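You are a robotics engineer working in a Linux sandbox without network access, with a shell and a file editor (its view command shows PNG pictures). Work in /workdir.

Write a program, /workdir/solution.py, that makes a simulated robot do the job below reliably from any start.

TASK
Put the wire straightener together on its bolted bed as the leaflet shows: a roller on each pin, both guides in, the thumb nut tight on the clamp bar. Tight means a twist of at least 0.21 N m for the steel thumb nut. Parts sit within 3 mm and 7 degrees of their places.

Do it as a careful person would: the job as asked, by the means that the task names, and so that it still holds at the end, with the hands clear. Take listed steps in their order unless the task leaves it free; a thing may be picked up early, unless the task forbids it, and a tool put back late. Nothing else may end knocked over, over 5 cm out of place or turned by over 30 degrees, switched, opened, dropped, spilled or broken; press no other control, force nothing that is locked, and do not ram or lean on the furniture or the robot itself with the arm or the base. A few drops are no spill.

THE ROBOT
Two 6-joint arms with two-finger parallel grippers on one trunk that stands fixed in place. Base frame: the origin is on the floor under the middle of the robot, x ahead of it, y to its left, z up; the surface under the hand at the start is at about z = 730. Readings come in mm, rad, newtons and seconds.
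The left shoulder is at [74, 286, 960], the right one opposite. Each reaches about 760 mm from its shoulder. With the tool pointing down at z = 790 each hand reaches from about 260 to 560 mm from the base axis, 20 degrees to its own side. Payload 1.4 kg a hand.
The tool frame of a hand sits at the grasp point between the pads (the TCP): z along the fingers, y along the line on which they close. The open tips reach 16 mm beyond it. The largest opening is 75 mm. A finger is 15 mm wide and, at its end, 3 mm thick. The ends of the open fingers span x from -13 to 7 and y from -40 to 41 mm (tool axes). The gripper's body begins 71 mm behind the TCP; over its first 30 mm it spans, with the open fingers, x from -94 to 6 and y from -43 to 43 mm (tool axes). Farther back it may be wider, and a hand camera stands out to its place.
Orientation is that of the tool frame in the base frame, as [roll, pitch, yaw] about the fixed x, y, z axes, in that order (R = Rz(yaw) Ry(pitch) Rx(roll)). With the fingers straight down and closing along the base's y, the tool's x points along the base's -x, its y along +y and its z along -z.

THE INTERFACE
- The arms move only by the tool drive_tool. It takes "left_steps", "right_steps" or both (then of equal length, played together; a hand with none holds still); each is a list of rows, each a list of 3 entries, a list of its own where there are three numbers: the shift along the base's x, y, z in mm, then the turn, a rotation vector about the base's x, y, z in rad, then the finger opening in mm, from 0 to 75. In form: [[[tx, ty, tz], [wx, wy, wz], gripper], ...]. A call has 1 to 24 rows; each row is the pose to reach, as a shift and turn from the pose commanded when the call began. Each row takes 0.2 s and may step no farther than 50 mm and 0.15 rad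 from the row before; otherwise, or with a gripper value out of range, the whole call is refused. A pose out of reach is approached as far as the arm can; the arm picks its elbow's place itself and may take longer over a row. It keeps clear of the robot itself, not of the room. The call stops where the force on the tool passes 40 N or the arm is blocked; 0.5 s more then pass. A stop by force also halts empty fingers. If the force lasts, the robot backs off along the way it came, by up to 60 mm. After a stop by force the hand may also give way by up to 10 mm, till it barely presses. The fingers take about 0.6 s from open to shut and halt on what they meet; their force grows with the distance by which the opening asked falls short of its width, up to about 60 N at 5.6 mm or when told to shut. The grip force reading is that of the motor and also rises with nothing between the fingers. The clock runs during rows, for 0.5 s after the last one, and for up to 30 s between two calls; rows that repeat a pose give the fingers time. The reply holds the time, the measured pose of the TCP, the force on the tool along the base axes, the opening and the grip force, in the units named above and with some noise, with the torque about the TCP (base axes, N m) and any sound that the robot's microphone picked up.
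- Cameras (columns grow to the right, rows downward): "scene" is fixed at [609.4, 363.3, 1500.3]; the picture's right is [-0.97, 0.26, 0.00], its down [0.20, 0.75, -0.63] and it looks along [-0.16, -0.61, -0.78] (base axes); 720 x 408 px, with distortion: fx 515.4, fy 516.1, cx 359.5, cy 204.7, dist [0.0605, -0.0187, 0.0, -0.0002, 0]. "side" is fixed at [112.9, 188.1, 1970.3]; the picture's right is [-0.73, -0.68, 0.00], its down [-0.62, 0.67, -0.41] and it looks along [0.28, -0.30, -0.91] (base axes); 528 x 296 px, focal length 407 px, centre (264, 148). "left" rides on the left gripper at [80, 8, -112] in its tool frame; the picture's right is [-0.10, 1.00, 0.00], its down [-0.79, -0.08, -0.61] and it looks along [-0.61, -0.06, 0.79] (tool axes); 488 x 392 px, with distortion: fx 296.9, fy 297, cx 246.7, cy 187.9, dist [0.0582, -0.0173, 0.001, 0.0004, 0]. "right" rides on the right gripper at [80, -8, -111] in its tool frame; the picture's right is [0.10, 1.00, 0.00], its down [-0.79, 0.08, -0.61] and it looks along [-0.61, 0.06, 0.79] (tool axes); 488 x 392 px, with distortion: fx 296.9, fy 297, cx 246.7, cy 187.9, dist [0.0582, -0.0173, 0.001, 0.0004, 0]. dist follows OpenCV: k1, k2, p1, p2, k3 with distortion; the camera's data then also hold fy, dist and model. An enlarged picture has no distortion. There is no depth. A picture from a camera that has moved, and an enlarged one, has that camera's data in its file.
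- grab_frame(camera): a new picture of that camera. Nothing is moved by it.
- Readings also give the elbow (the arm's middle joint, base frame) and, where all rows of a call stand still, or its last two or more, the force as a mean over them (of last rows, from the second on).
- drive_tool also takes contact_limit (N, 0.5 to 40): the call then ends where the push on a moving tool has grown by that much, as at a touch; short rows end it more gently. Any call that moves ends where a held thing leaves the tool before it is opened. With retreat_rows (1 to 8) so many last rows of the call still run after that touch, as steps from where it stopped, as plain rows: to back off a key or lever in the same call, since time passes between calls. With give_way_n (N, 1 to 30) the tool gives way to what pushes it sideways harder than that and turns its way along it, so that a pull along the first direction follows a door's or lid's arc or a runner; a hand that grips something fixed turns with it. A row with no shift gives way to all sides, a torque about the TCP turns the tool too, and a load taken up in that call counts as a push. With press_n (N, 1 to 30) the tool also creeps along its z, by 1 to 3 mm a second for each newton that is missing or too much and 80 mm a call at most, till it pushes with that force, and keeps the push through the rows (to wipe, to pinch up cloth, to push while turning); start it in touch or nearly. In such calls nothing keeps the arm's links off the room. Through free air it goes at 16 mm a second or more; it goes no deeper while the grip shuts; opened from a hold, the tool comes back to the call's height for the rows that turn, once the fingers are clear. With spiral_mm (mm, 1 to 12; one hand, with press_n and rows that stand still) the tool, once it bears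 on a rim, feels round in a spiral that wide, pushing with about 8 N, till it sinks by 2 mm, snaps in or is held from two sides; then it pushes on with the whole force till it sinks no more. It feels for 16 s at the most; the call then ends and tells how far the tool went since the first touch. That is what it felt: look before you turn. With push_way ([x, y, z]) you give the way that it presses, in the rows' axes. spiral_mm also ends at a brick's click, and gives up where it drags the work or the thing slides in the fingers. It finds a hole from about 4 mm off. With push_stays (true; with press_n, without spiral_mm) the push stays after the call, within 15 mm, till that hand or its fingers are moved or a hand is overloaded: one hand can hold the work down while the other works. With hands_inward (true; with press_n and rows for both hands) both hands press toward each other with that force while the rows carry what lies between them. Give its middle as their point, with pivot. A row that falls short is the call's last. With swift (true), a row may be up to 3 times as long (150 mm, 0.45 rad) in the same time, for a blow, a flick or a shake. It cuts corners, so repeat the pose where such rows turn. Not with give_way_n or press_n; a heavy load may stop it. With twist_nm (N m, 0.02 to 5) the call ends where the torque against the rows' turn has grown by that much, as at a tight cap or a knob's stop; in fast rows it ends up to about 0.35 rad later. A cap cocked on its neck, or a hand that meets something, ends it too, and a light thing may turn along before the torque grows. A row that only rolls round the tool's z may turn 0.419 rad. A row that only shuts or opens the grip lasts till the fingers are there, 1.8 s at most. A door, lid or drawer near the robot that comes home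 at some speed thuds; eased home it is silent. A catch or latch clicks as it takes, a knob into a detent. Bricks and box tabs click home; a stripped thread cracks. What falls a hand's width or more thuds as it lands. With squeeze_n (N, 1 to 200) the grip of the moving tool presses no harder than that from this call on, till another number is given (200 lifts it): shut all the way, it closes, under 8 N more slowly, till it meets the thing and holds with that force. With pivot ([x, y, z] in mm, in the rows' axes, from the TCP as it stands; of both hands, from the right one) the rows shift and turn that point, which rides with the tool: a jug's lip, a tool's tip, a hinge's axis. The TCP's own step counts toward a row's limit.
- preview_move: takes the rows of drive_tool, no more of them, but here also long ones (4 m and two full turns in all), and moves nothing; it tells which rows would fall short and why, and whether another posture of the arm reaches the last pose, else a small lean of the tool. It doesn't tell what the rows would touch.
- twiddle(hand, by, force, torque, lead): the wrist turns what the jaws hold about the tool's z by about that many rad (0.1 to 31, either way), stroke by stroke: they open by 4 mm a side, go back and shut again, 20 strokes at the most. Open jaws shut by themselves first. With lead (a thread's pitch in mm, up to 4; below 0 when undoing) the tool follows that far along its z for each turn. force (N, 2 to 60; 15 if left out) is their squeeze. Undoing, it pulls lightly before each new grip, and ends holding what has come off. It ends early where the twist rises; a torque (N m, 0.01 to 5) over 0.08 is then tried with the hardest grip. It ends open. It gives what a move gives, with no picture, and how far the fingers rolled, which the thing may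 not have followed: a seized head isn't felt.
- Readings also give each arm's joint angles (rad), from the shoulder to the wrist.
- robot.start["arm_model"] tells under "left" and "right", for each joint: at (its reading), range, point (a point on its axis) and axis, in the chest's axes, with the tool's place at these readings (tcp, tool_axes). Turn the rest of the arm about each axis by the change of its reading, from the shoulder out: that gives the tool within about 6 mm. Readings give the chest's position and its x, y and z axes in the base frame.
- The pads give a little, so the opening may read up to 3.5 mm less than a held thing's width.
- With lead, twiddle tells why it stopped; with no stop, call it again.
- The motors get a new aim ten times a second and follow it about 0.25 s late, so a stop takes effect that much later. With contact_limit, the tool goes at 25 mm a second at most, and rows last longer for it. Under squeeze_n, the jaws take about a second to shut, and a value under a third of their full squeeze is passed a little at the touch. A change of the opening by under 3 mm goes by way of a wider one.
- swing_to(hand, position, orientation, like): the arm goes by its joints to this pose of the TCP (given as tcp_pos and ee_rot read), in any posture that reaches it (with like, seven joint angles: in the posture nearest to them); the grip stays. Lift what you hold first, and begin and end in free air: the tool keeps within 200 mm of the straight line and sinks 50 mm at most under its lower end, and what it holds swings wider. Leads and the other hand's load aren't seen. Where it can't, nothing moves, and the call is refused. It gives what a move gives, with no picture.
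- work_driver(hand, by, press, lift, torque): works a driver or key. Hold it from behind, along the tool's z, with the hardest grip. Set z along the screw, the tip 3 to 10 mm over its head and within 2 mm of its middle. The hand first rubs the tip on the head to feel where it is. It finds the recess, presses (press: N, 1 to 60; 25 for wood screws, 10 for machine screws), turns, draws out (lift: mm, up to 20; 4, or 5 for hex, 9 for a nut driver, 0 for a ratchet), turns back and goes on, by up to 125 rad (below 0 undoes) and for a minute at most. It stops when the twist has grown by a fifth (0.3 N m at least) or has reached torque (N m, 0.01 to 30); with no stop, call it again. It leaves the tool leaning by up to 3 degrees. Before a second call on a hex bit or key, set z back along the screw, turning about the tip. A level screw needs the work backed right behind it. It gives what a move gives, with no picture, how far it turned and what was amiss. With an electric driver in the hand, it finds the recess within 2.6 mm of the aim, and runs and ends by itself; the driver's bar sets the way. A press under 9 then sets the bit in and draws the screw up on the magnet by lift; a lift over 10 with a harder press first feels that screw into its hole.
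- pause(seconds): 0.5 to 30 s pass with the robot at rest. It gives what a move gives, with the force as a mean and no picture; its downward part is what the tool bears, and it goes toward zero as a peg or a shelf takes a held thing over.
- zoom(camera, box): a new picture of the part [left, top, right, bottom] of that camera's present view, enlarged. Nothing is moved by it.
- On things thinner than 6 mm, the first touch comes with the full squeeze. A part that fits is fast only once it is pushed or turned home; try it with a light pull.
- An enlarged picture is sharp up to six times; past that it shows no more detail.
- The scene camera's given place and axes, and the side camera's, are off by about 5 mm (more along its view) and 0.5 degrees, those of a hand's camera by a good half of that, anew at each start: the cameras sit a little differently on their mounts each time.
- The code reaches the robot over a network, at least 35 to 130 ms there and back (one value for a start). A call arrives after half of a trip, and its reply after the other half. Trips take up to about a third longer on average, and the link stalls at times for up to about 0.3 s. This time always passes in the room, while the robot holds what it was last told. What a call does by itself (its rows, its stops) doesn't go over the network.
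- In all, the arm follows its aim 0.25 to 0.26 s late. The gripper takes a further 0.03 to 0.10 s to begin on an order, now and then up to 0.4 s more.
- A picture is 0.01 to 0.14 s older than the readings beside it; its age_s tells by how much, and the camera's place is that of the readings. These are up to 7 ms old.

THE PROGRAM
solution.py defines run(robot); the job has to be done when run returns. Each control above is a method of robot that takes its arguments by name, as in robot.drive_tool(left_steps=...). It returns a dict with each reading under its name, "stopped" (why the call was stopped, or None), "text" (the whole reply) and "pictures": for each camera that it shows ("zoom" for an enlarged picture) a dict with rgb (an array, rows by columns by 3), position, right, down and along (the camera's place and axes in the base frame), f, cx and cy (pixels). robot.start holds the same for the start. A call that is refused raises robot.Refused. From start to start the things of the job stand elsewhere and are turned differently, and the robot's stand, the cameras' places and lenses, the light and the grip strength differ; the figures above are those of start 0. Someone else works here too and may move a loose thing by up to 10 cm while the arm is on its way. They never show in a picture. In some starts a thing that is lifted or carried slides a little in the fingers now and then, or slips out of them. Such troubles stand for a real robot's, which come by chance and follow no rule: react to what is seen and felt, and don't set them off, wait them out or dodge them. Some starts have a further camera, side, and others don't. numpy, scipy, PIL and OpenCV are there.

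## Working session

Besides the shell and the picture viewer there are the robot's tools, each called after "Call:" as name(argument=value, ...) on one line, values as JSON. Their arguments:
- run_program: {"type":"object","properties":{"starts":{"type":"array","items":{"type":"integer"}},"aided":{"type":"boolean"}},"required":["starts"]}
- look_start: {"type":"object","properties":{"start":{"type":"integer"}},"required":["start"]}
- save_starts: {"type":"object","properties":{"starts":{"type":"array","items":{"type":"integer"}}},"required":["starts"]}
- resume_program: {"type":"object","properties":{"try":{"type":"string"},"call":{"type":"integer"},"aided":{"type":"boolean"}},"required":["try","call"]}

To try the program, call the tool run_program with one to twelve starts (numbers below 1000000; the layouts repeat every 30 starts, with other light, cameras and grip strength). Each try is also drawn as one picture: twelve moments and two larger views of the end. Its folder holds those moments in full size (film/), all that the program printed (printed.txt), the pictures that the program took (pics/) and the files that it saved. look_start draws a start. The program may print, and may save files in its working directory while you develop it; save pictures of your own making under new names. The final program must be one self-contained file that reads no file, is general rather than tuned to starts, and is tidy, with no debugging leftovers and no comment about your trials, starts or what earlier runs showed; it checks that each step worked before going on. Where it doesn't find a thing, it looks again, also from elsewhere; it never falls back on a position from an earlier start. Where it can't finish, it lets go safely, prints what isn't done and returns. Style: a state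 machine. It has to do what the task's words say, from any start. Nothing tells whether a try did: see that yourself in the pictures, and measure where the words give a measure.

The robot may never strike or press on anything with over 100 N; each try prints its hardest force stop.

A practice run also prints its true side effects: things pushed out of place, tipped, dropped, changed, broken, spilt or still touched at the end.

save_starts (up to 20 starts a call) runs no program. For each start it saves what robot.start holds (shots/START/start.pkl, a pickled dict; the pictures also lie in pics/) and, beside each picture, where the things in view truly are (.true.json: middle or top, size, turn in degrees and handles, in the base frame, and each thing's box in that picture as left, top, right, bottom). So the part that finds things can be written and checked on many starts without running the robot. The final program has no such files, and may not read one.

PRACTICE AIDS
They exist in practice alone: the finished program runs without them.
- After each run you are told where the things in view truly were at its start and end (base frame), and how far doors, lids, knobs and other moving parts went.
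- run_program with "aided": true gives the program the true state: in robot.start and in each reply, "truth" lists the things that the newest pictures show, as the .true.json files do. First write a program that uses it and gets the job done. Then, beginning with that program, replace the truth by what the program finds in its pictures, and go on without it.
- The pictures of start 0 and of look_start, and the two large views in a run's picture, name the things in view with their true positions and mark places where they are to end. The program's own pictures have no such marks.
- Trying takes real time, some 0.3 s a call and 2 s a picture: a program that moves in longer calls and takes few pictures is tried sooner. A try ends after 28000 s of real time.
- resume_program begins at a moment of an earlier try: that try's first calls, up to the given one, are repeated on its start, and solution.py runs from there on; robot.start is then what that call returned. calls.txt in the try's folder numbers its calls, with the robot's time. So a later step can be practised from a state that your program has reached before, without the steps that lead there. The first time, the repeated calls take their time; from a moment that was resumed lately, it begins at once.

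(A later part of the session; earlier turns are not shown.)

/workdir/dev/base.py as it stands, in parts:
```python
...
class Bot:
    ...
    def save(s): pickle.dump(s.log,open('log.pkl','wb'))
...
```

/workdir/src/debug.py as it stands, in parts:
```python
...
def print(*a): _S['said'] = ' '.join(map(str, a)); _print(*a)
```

Call:
run_program(starts=[62,63,64,65,66])

```text
start 62: the program ran to its end; ended at 1029 s after 665 calls; force stops 0; side effects: none; picture: runs/048_start62/film.png
truly, at the start (base frame, mm): slide block middle [325.0, -9.0, 738.0], turned -78.0 degrees; axle pin middle [388.0, -186.0, 763.0], turned -90.0 degrees; grooved roller middle [307.0, -199.0, 737.0], turned 133.0 degrees; axle pin middle [426.0, -186.0, 763.0], turned -90.0 degrees; grooved roller middle [398.0, -336.0, 737.0], turned -20.0 degrees; axle pin middle [464.0, -186.0, 763.0], turned -90.0 degrees; grooved roller middle [441.0, -255.0, 737.0], turned -21.0 degrees; axle pin middle [502.0, -186.0, 763.0], turned -90.0 degrees; grooved roller middle [347.0, -273.0, 737.0], turned -13.0 degrees; axle pin middle [540.0, -186.0, 763.0], turned -90.0 degrees; grooved roller middle [557.0, -298.0, 737.0], turned -91.0 degrees; wire guide middle [277.0, -263.0, 748.0], turned -95.0 degrees; wire guide middle [462.0, -331.0, 748.0], turned -43.0 degrees; clamp bar middle [466.0, -390.0, 736.0], turned 137.0 degrees; steel thumb nut middle [394.0, -84.0, 737.0], turned 53.0 degrees; pin rack middle [464.0, -186.0, 743.0], turned -90.0 degrees
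truly, at the end (base frame, mm): slide block middle [523.0, -20.0, 748.0], turned -90.0 degrees; axle pin middle [484.0, -72.0, 761.0], turned -81.0 degrees; grooved roller middle [483.0, 32.0, 763.0], turned 92.0 degrees; axle pin middle [484.0, -20.0, 761.0], turned -79.0 degrees; grooved roller middle [515.0, 5.0, 763.0], turned 20.0 degrees; axle pin middle [514.0, -46.0, 761.0], turned -71.0 degrees; grooved roller middle [514.0, -46.0, 763.0], turned -3.0 degrees; axle pin middle [484.0, 32.0, 761.0], turned -59.0 degrees; grooved roller middle [484.0, -72.0, 763.0], turned 6.0 degrees; axle pin middle [514.0, 5.0, 761.0], turned -60.0 degrees; grooved roller middle [484.0, -21.0, 763.0], turned -92.0 degrees; wire guide middle [498.0, 79.0, 758.0], turned -91.0 degrees; wire guide middle [498.0, -119.0, 758.0], turned -90.0 degrees; clamp bar middle [557.0, -21.0, 762.0], turned -90.0 degrees; steel thumb nut middle [558.0, -20.0, 775.0], turned 58.0 degrees; brown reel box inner wall middle [268.0, 530.0, 731.0], turned to -0.0 degrees (shut 90.0, open 0.0)
truly, parts that move: brown reel box inner wall turns from 90 (shut) to 0 (open) degrees: -0 at the start, -0 to -0 on the way, -0 at the end
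The thumb nut is tight, with a twist of 0.69 N m.

start 63: the program ran to its end; ended at 1098 s after 741 calls; force stops 0; side effects: none; picture: runs/048_start63/film.png
truly, at the start (base frame, mm): slide block middle [490.0, 196.0, 738.0], turned 35.0 degrees; axle pin middle [401.0, -220.0, 763.0], turned -93.0 degrees; grooved roller middle [431.0, 57.0, 737.0], turned -86.0 degrees; axle pin middle [439.0, -222.0, 763.0], turned -93.0 degrees; grooved roller middle [425.0, -154.0, 737.0], turned -127.0 degrees; axle pin middle [476.0, -224.0, 763.0], turned -93.0 degrees; grooved roller middle [532.0, -350.0, 737.0], turned 98.0 degrees; axle pin middle [514.0, -226.0, 763.0], turned -93.0 degrees; grooved roller middle [306.0, -259.0, 737.0], turned 4.0 degrees; axle pin middle [552.0, -228.0, 763.0], turned -93.0 degrees; grooved roller middle [403.0, -7.0, 737.0], turned -56.0 degrees; wire guide middle [600.0, -278.0, 748.0], turned -119.0 degrees; wire guide middle [326.0, 8.0, 748.0], turned 48.0 degrees; clamp bar middle [235.0, -166.0, 736.0], turned 4.0 degrees; steel thumb nut middle [267.0, -74.0, 737.0], turned 90.0 degrees; pin rack middle [476.0, -224.0, 743.0], turned -93.0 degrees
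truly, at the end (base frame, mm): slide block middle [523.0, -20.0, 748.0], turned -90.0 degrees; axle pin middle [484.0, 32.0, 761.0], turned -61.0 degrees; grooved roller middle [484.0, 32.0, 763.0], turned -67.0 degrees; axle pin middle [484.0, -72.0, 761.0], turned -76.0 degrees; grooved roller middle [484.0, -20.0, 763.0], turned -138.0 degrees; axle pin middle [514.0, -46.0, 761.0], turned -70.0 degrees; grooved roller middle [514.0, 7.0, 763.0], turned 135.0 degrees; axle pin middle [484.0, -20.0, 761.0], turned -68.0 degrees; grooved roller middle [484.0, -72.0, 763.0], turned -15.0 degrees; axle pin middle [514.0, 7.0, 761.0], turned -60.0 degrees; grooved roller middle [514.0, -46.0, 763.0], turned -66.0 degrees; wire guide middle [498.0, 79.0, 758.0], turned -91.0 degrees; wire guide middle [498.0, -119.0, 758.0], turned 90.0 degrees; clamp bar middle [559.0, -20.0, 762.0], turned 92.0 degrees; steel thumb nut middle [558.0, -20.0, 775.0], turned 148.0 degrees; brown reel box inner wall middle [268.0, 530.0, 731.0], turned to -0.0 degrees (shut 90.0, open 0.0)
truly, parts that move: brown reel box inner wall turns from 90 (shut) to 0 (open) degrees: -0 at the start, -0 to -0 on the way, -0 at the end; brown reel box front wall turns from 90 (shut) to 0 (open) degrees: -0 at the start, -0 to -0 on the way, -0 at the end
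The thumb nut is tight, with a twist of 0.70 N m.

start 64: the program ran to its end; ended at 974 s after 604 calls; force stops 0; side effects: none; picture: runs/048_start64/film.png
truly, at the start (base frame, mm): slide block middle [407.0, 108.0, 738.0], turned 15.0 degrees; axle pin middle [403.0, -234.0, 763.0], turned -90.0 degrees; grooved roller middle [342.0, -182.0, 737.0], turned 84.0 degrees; axle pin middle [441.0, -234.0, 763.0], turned -90.0 degrees; grooved roller middle [361.0, -322.0, 737.0], turned -6.0 degrees; axle pin middle [479.0, -234.0, 763.0], turned -90.0 degrees; grooved roller middle [320.0, -460.0, 737.0], turned 103.0 degrees; axle pin middle [517.0, -234.0, 763.0], turned -90.0 degrees; grooved roller middle [505.0, -435.0, 737.0], turned 124.0 degrees; axle pin middle [555.0, -235.0, 763.0], turned -90.0 degrees; grooved roller middle [542.0, -324.0, 737.0], turned -121.0 degrees; wire guide middle [531.0, 133.0, 748.0], turned -103.0 degrees; wire guide middle [368.0, -380.0, 748.0], turned 149.0 degrees; clamp bar middle [344.0, -33.0, 736.0], turned -95.0 degrees; steel thumb nut middle [621.0, -323.0, 737.0], turned 172.0 degrees; pin rack middle [479.0, -234.0, 743.0], turned -90.0 degrees
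truly, at the end (base frame, mm): slide block middle [523.0, -70.0, 748.0], turned -90.0 degrees; axle pin middle [484.0, -18.0, 761.0], turned -69.0 degrees; grooved roller middle [514.0, -96.0, 763.0], turned 74.0 degrees; axle pin middle [483.0, -122.0, 761.0], turned -70.0 degrees; grooved roller middle [483.0, -70.0, 763.0], turned 4.0 degrees; axle pin middle [483.0, -70.0, 761.0], turned -71.0 degrees; grooved roller middle [484.0, -18.0, 763.0], turned -147.0 degrees; axle pin middle [514.0, -96.0, 761.0], turned -70.0 degrees; grooved roller middle [484.0, -122.0, 763.0], turned 153.0 degrees; axle pin middle [514.0, -44.0, 761.0], turned -59.0 degrees; grooved roller middle [515.0, -44.0, 763.0], turned -121.0 degrees; wire guide middle [498.0, 29.0, 758.0], turned -88.0 degrees; wire guide middle [498.0, -169.0, 758.0], turned -91.0 degrees; clamp bar middle [559.0, -70.0, 762.0], turned -90.0 degrees; steel thumb nut middle [558.0, -70.0, 775.0], turned -138.0 degrees; brown reel box inner wall middle [268.0, 480.0, 731.0], turned to -0.0 degrees (shut 90.0, open 0.0)
truly, parts that move: brown reel box inner wall turns from 90 (shut) to 0 (open) degrees: -0 at the start, -0 to -0 on the way, -0 at the end
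The thumb nut is tight, with a twist of 0.98 N m.

start 65: the program ran to its end; ended at 1205 s after 732 calls; force stops 0; side effects: none; picture: runs/048_start65/film.png
truly, at the start (base frame, mm): slide block middle [510.0, 170.0, 738.0], turned -74.0 degrees; axle pin middle [429.0, -280.0, 763.0], turned -56.0 degrees; grooved roller middle [346.0, -279.0, 737.0], turned 42.0 degrees; axle pin middle [461.0, -259.0, 763.0], turned -56.0 degrees; grooved roller middle [648.0, -247.0, 737.0], turned -171.0 degrees; axle pin middle [492.0, -238.0, 763.0], turned -56.0 degrees; grooved roller middle [433.0, -75.0, 737.0], turned -127.0 degrees; axle pin middle [524.0, -217.0, 763.0], turned -56.0 degrees; grooved roller middle [643.0, -325.0, 737.0], turned -32.0 degrees; axle pin middle [555.0, -196.0, 763.0], turned -56.0 degrees; grooved roller middle [426.0, -401.0, 737.0], turned -54.0 degrees; wire guide middle [292.0, -322.0, 748.0], turned 59.0 degrees; wire guide middle [499.0, -19.0, 748.0], turned -1.0 degrees; clamp bar middle [755.0, -255.0, 736.0], turned 100.0 degrees; steel thumb nut middle [318.0, -219.0, 737.0], turned 138.0 degrees; pin rack middle [492.0, -238.0, 743.0], turned -56.0 degrees
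truly, at the end (base frame, mm): slide block middle [573.0, -21.0, 748.0], turned -90.0 degrees; axle pin middle [564.0, 6.0, 761.0], turned -30.0 degrees; grooved roller middle [564.0, -47.0, 763.0], turned 33.0 degrees; axle pin middle [534.0, 32.0, 761.0], turned -31.0 degrees; grooved roller middle [533.0, -72.0, 763.0], turned -148.0 degrees; axle pin middle [533.0, -72.0, 761.0], turned -38.0 degrees; grooved roller middle [564.0, 6.0, 763.0], turned -135.0 degrees; axle pin middle [533.0, -20.0, 761.0], turned -35.0 degrees; grooved roller middle [533.0, -20.0, 763.0], turned -11.0 degrees; axle pin middle [564.0, -47.0, 761.0], turned -39.0 degrees; grooved roller middle [534.0, 32.0, 763.0], turned 54.0 degrees; wire guide middle [548.0, 79.0, 758.0], turned 91.0 degrees; wire guide middle [549.0, -119.0, 758.0], turned -90.0 degrees; clamp bar middle [608.0, -20.0, 762.0], turned 90.0 degrees; steel thumb nut middle [608.0, -20.0, 775.0], turned 104.0 degrees; brown reel box inner wall middle [318.0, 530.0, 731.0], turned to -0.0 degrees (shut 90.0, open 0.0)
truly, parts that move: brown reel box inner wall turns from 90 (shut) to 0 (open) degrees: -0 at the start, -0 to -0 on the way, -0 at the end; brown reel box right front ear turns from 90 (shut) to 0 (open) degrees: -0 at the start, -0 to -0 on the way, -0 at the end
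Setback in INSERT: stopped in row 6 (right hand): the held thing left the tool; the commanded pose is now the measured one
The thumb nut is tight, with a twist of 0.45 N m.
Setback in CARRY: stopped in row 12 (right hand): the held thing left the tool; the commanded pose is now the measured one

start 66: the program ran to its end; ended at 1035 s after 663 calls; force stops 0; side effects: none; picture: runs/048_start66/film.png
truly, at the start (base frame, mm): slide block middle [645.0, 238.0, 738.0], turned -123.0 degrees; axle pin middle [434.0, -195.0, 763.0], turned -110.0 degrees; grooved roller middle [677.0, -251.0, 737.0], turned -66.0 degrees; axle pin middle [470.0, -209.0, 763.0], turned -110.0 degrees; grooved roller middle [684.0, -105.0, 737.0], turned 180.0 degrees; axle pin middle [506.0, -222.0, 763.0], turned -110.0 degrees; grooved roller middle [364.0, -250.0, 737.0], turned 56.0 degrees; axle pin middle [541.0, -235.0, 763.0], turned -110.0 degrees; grooved roller middle [508.0, -314.0, 737.0], turned 7.0 degrees; axle pin middle [577.0, -248.0, 763.0], turned -110.0 degrees; grooved roller middle [309.0, -366.0, 737.0], turned -101.0 degrees; wire guide middle [696.0, 14.0, 748.0], turned 78.0 degrees; wire guide middle [429.0, 6.0, 748.0], turned 118.0 degrees; clamp bar middle [351.0, 41.0, 736.0], turned 51.0 degrees; steel thumb nut middle [330.0, -128.0, 737.0], turned -146.0 degrees; pin rack middle [506.0, -222.0, 743.0], turned -110.0 degrees
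truly, at the end (base frame, mm): slide block middle [573.0, -20.0, 748.0], turned -90.0 degrees; axle pin middle [534.0, 32.0, 761.0], turned -98.0 degrees; grooved roller middle [534.0, -72.0, 763.0], turned -36.0 degrees; axle pin middle [534.0, -72.0, 761.0], turned -90.0 degrees; grooved roller middle [534.0, 32.0, 763.0], turned -137.0 degrees; axle pin middle [534.0, -20.0, 761.0], turned -90.0 degrees; grooved roller middle [563.0, -46.0, 763.0], turned 76.0 degrees; axle pin middle [564.0, 6.0, 761.0], turned -92.0 degrees; grooved roller middle [564.0, 6.0, 763.0], turned 37.0 degrees; axle pin middle [564.0, -46.0, 761.0], turned -92.0 degrees; grooved roller middle [533.0, -20.0, 763.0], turned -32.0 degrees; wire guide middle [549.0, 79.0, 758.0], turned 90.0 degrees; wire guide middle [548.0, -119.0, 758.0], turned 89.0 degrees; clamp bar middle [608.0, -20.0, 762.0], turned -89.0 degrees; steel thumb nut middle [608.0, -20.0, 775.0], turned 173.0 degrees; brown reel box inner wall middle [318.0, 530.0, 731.0], turned to -0.0 degrees (shut 90.0, open 0.0)
truly, parts that move: brown reel box inner wall turns from 90 (shut) to 0 (open) degrees: -0 at the start, -0 to -0 on the way, -0 at the end; brown reel box right front ear turns from 90 (shut) to 0 (open) degrees: -0 at the start, -0 to -0 on the way, -0 at the end
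The thumb nut is tight, with a twist of 0.55 N m.
Setback in GRASP: the roller is not where it was
```

View /workdir/runs/048_start65/film.png

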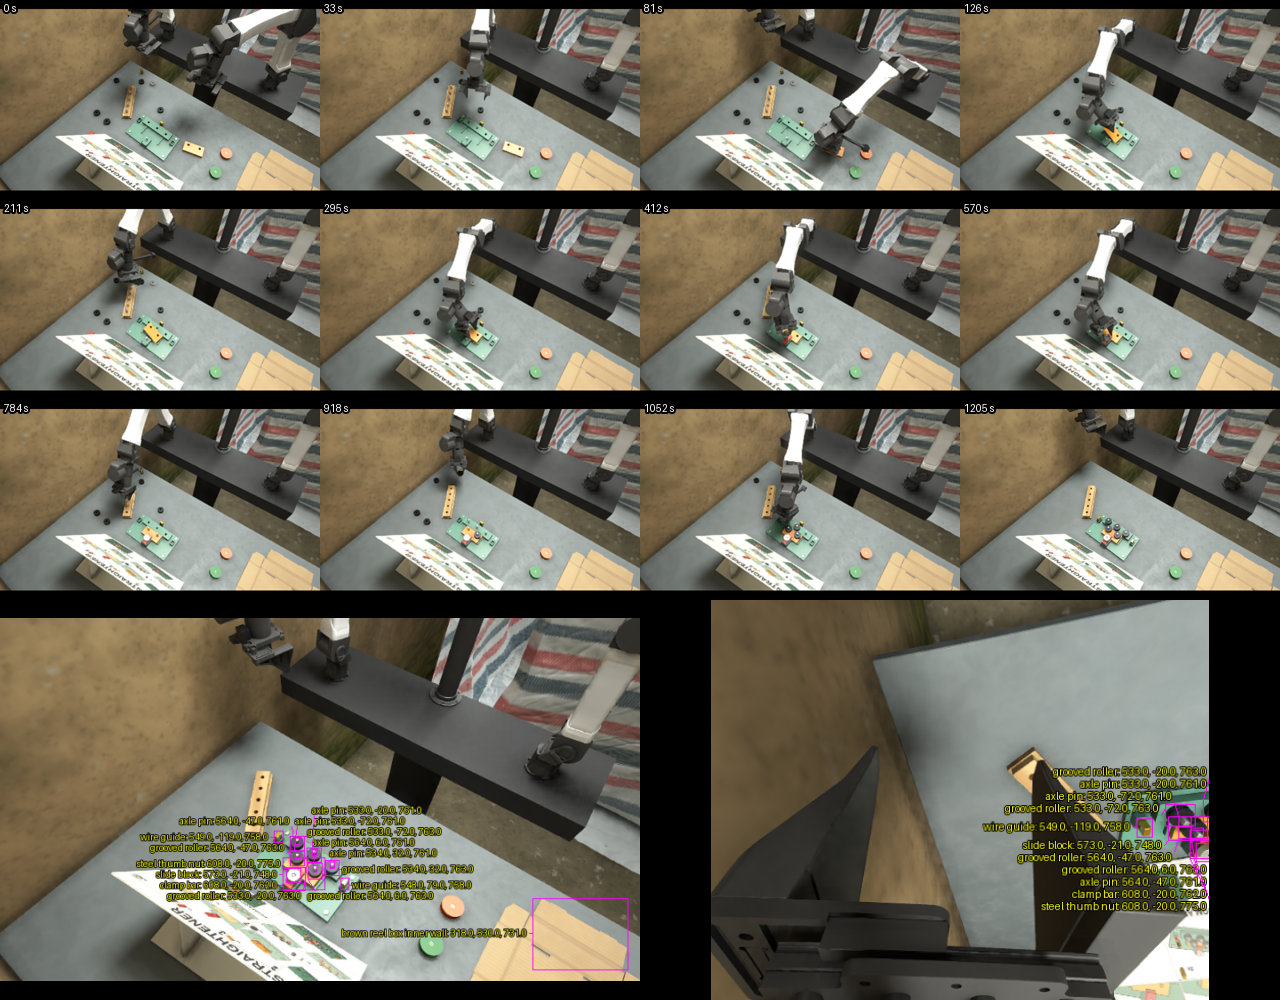

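```bash
cd /workdir; for s in 62 63 64 65 66; do echo "== $s"; cat runs/048_start$s/printed.txt; done; for s in 57 58 59 60 61; do echo "== $s"; cat runs/047_start$s/printed.txt; done; ls runs/048_start65; grep -n -i "left the tool\|thud\|stopped" runs/048_start65/calls.txt | head -20; head -5 runs/048_start65/calls.txt
```

```text
== 62
The thumb nut is tight, with a twist of 0.69 N m.
== 63
The thumb nut is tight, with a twist of 0.70 N m.
== 64
The thumb nut is tight, with a twist of 0.98 N m.
== 65
Setback in INSERT: stopped in row 6 (right hand): the held thing left the tool; the commanded pose is now the measured one
The thumb nut is tight, with a twist of 0.45 N m.
Setback in CARRY: stopped in row 12 (right hand): the held thing left the tool; the commanded pose is now the measured one
== 66
The thumb nut is tight, with a twist of 0.55 N m.
Setback in GRASP: the roller is not where it was
== 57
The thumb nut is tight, with a twist of 0.57 N m.
Setback in APPROACH: the guide is not where it was
== 58
The thumb nut is tight, with a twist of 0.70 N m.
== 59
The thumb nut is tight, with a twist of 0.76 N m.
== 60
The thumb nut is tight, with a twist of 0.34 N m.
Setback in CARRY: the guide slipped out
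Setback in CARRY: stopped in row 18 (right hand): the held thing left the tool; the commanded pose is now the measured one
== 61
The thumb nut is tight, with a twist of 0.48 N m.
calls.txt
film
film.png
pics
printed.txt
solution.py
1 0.1 s grab_frame
2 0.5 s zoom
3 3.2 s drive_tool
4 6.2 s drive_tool
5 6.2 s grab_frame
```

```bash
cd /workdir; cmp solution.py runs/048_start65/solution.py && echo "same as tried"; grep -n -i -E "open\(|imread|imwrite|pickle|truth|np\.load|np\.save|debug|trial|start [0-9]|earlier|TODO|XXX|^import|^from" solution.py; grep -n "print(" solution.py; python3 -m pyflakes solution.py 2>&1 | head; sed -n 1,60p solution.py; ls runs/048_start65/pics | tail -8; ls runs/048_start65/film
```

```text
same as tried
8:import collections
9:import copy
10:import enum
11:import itertools
12:from dataclasses import dataclass, field
14:import cv2
15:import numpy as np
16:from scipy.ndimage import maximum_filter
17:from scipy.optimize import least_squares
18:from scipy.spatial import ConvexHull
19:from scipy.spatial.transform import Rotation
484:    def change_since(self, earlier):
485:        """How much, from 0 to 1, each pixel differs from an earlier picture of the same view."""
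486:        return ramp(norm(self.soft - earlier.soft, axis=2), 0.02, 0.12)
1755:            print(f"Setback in {state.name}: {setback}")
2587:                    print(f"The thumb nut is tight, with a twist of {rise:.2f} N m.")
2637:                print(f"Not done: a {seat.kind.name} is not in its place.")
2639:            print("Not done: the thumb nut is not tight.")
python3.13: No module named pyflakes
"""Puts the wire straightener together on its bolted bed.

All places are kept in the bed's frame: origin under the middle of the plate, x toward the
stud, y to the left, z up from the table; lengths are in mm and angles in rad. The scene camera
finds the bed and the parts. Each arm is calibrated against the bed with its own camera, which
then guides every grasp and every fit. A state machine works through the leaflet's steps.
"""
import collections
import copy
import enum
import itertools
from dataclasses import dataclass, field

import cv2
import numpy as np
from scipy.ndimage import maximum_filter
from scipy.optimize import least_squares
from scipy.spatial import ConvexHull
from scipy.spatial.transform import Rotation

DEG = np.pi / 180
X, Y, Z = np.eye(3)
inv, norm = np.linalg.inv, np.linalg.norm


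# ---------------------------------------------------------------------------- rigid motions

def pose_of(rotation=None, position=(0, 0, 0)):
    pose = np.eye(4)
    if rotation is not None:
        pose[:3, :3] = rotation
    pose[:3, 3] = position
    return pose


def shift(*position):
    return pose_of(None, np.hstack(position))


def about(axis, angles):
    """Turns about a unit axis through the origin, one 4 x 4 matrix for each angle."""
    angles = np.asarray(angles, float)[..., None, None]
    cross = np.zeros((4, 4))
    cross[:3, :3] = np.cross(np.eye(3), axis)
    return np.eye(4) + np.sin(angles) * cross + (1 - np.cos(angles)) * (cross @ cross)


def apply(pose, points):
    return np.asarray(points, float) @ pose[:3, :3].T + pose[:3, 3]


def motion(twist, pivot=(0, 0, 0)):
    """The motion that shifts the pivot by twist[:3] and turns about it by twist[3:]."""
    rotation = Rotation.from_rotvec(twist[3:]).as_matrix()
    return pose_of(rotation, pivot - rotation @ pivot + twist[:3])


def turning(axis, degrees, pivot):
    return motion(np.r_[0, 0, 0, axis * degrees * DEG], pivot)

777_left.json
777_left.png
778_zoom.json
778_zoom.png
779_left.json
779_left.png
780_zoom.json
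780_zoom.png
00_0s.png
01_33s.png
02_81s.png
03_126s.png
04_211s.png
05_295s.png
06_412s.png
07_570s.png
08_784s.png
09_918s.png
10_1052s.png
11_1205s.png
```

```bash
cd /workdir; python3 - <<'E'
import glob,os
from PIL import Image
runs=[f'runs/047_start{s}' for s in range(57,62)]+[f'runs/048_start{s}' for s in range(62,67)]
tiles=[]
for r in runs:
    f=sorted(glob.glob(r+'/pics/*.png'))
    print(r,[os.path.basename(x) for x in f[-4:]])
    h=[x for x in f if x.endswith('_right.png') or x.endswith('_left.png')]
    tiles.append(Image.open(h[-1]).convert('RGB').resize((390,313)))
W=Image.new('RGB',(390*4,313*3))
for i,t in enumerate(tiles): W.paste(t,(390*(i%4),313*(i//4)))
W.save('dev/final_ten.png')
E
```

```text
runs/047_start57 ['763_left.png', '764_zoom.png', '765_left.png', '766_zoom.png']
runs/047_start58 ['673_left.png', '674_zoom.png', '675_left.png', '676_zoom.png']
runs/047_start59 ['631_right.png', '632_zoom.png', '633_right.png', '634_zoom.png']
runs/047_start60 ['702_left.png', '703_zoom.png', '704_left.png', '705_zoom.png']
runs/047_start61 ['621_left.png', '622_zoom.png', '623_left.png', '624_zoom.png']
runs/048_start62 ['713_right.png', '714_zoom.png', '715_right.png', '716_zoom.png']
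runs/048_start63 ['790_right.png', '791_zoom.png', '792_right.png', '793_zoom.png']
runs/048_start64 ['648_left.png', '649_zoom.png', '650_left.png', '651_zoom.png']
runs/048_start65 ['777_left.png', '778_zoom.png', '779_left.png', '780_zoom.png']
runs/048_start66 ['709_left.png', '710_zoom.png', '711_left.png', '712_zoom.png']
```

```bash
cd /workdir; python3 - <<'E'
import glob,os
from PIL import Image
runs=[f'runs/047_start{s}' for s in range(57,62)]+[f'runs/048_start{s}' for s in range(62,67)]
tiles=[]
for r in runs:
    f=sorted(glob.glob(r+'/film/*.png'))
    im=Image.open(f[-1]).convert('RGB')
    tiles.append(im.resize((600,340)))
W=Image.new('RGB',(600*3,340*4))
for i,t in enumerate(tiles): W.paste(t,(600*(i%3),340*(i//3)))
W.save('dev/final_ten_scene.png')
E
```

```text
(no output)
```

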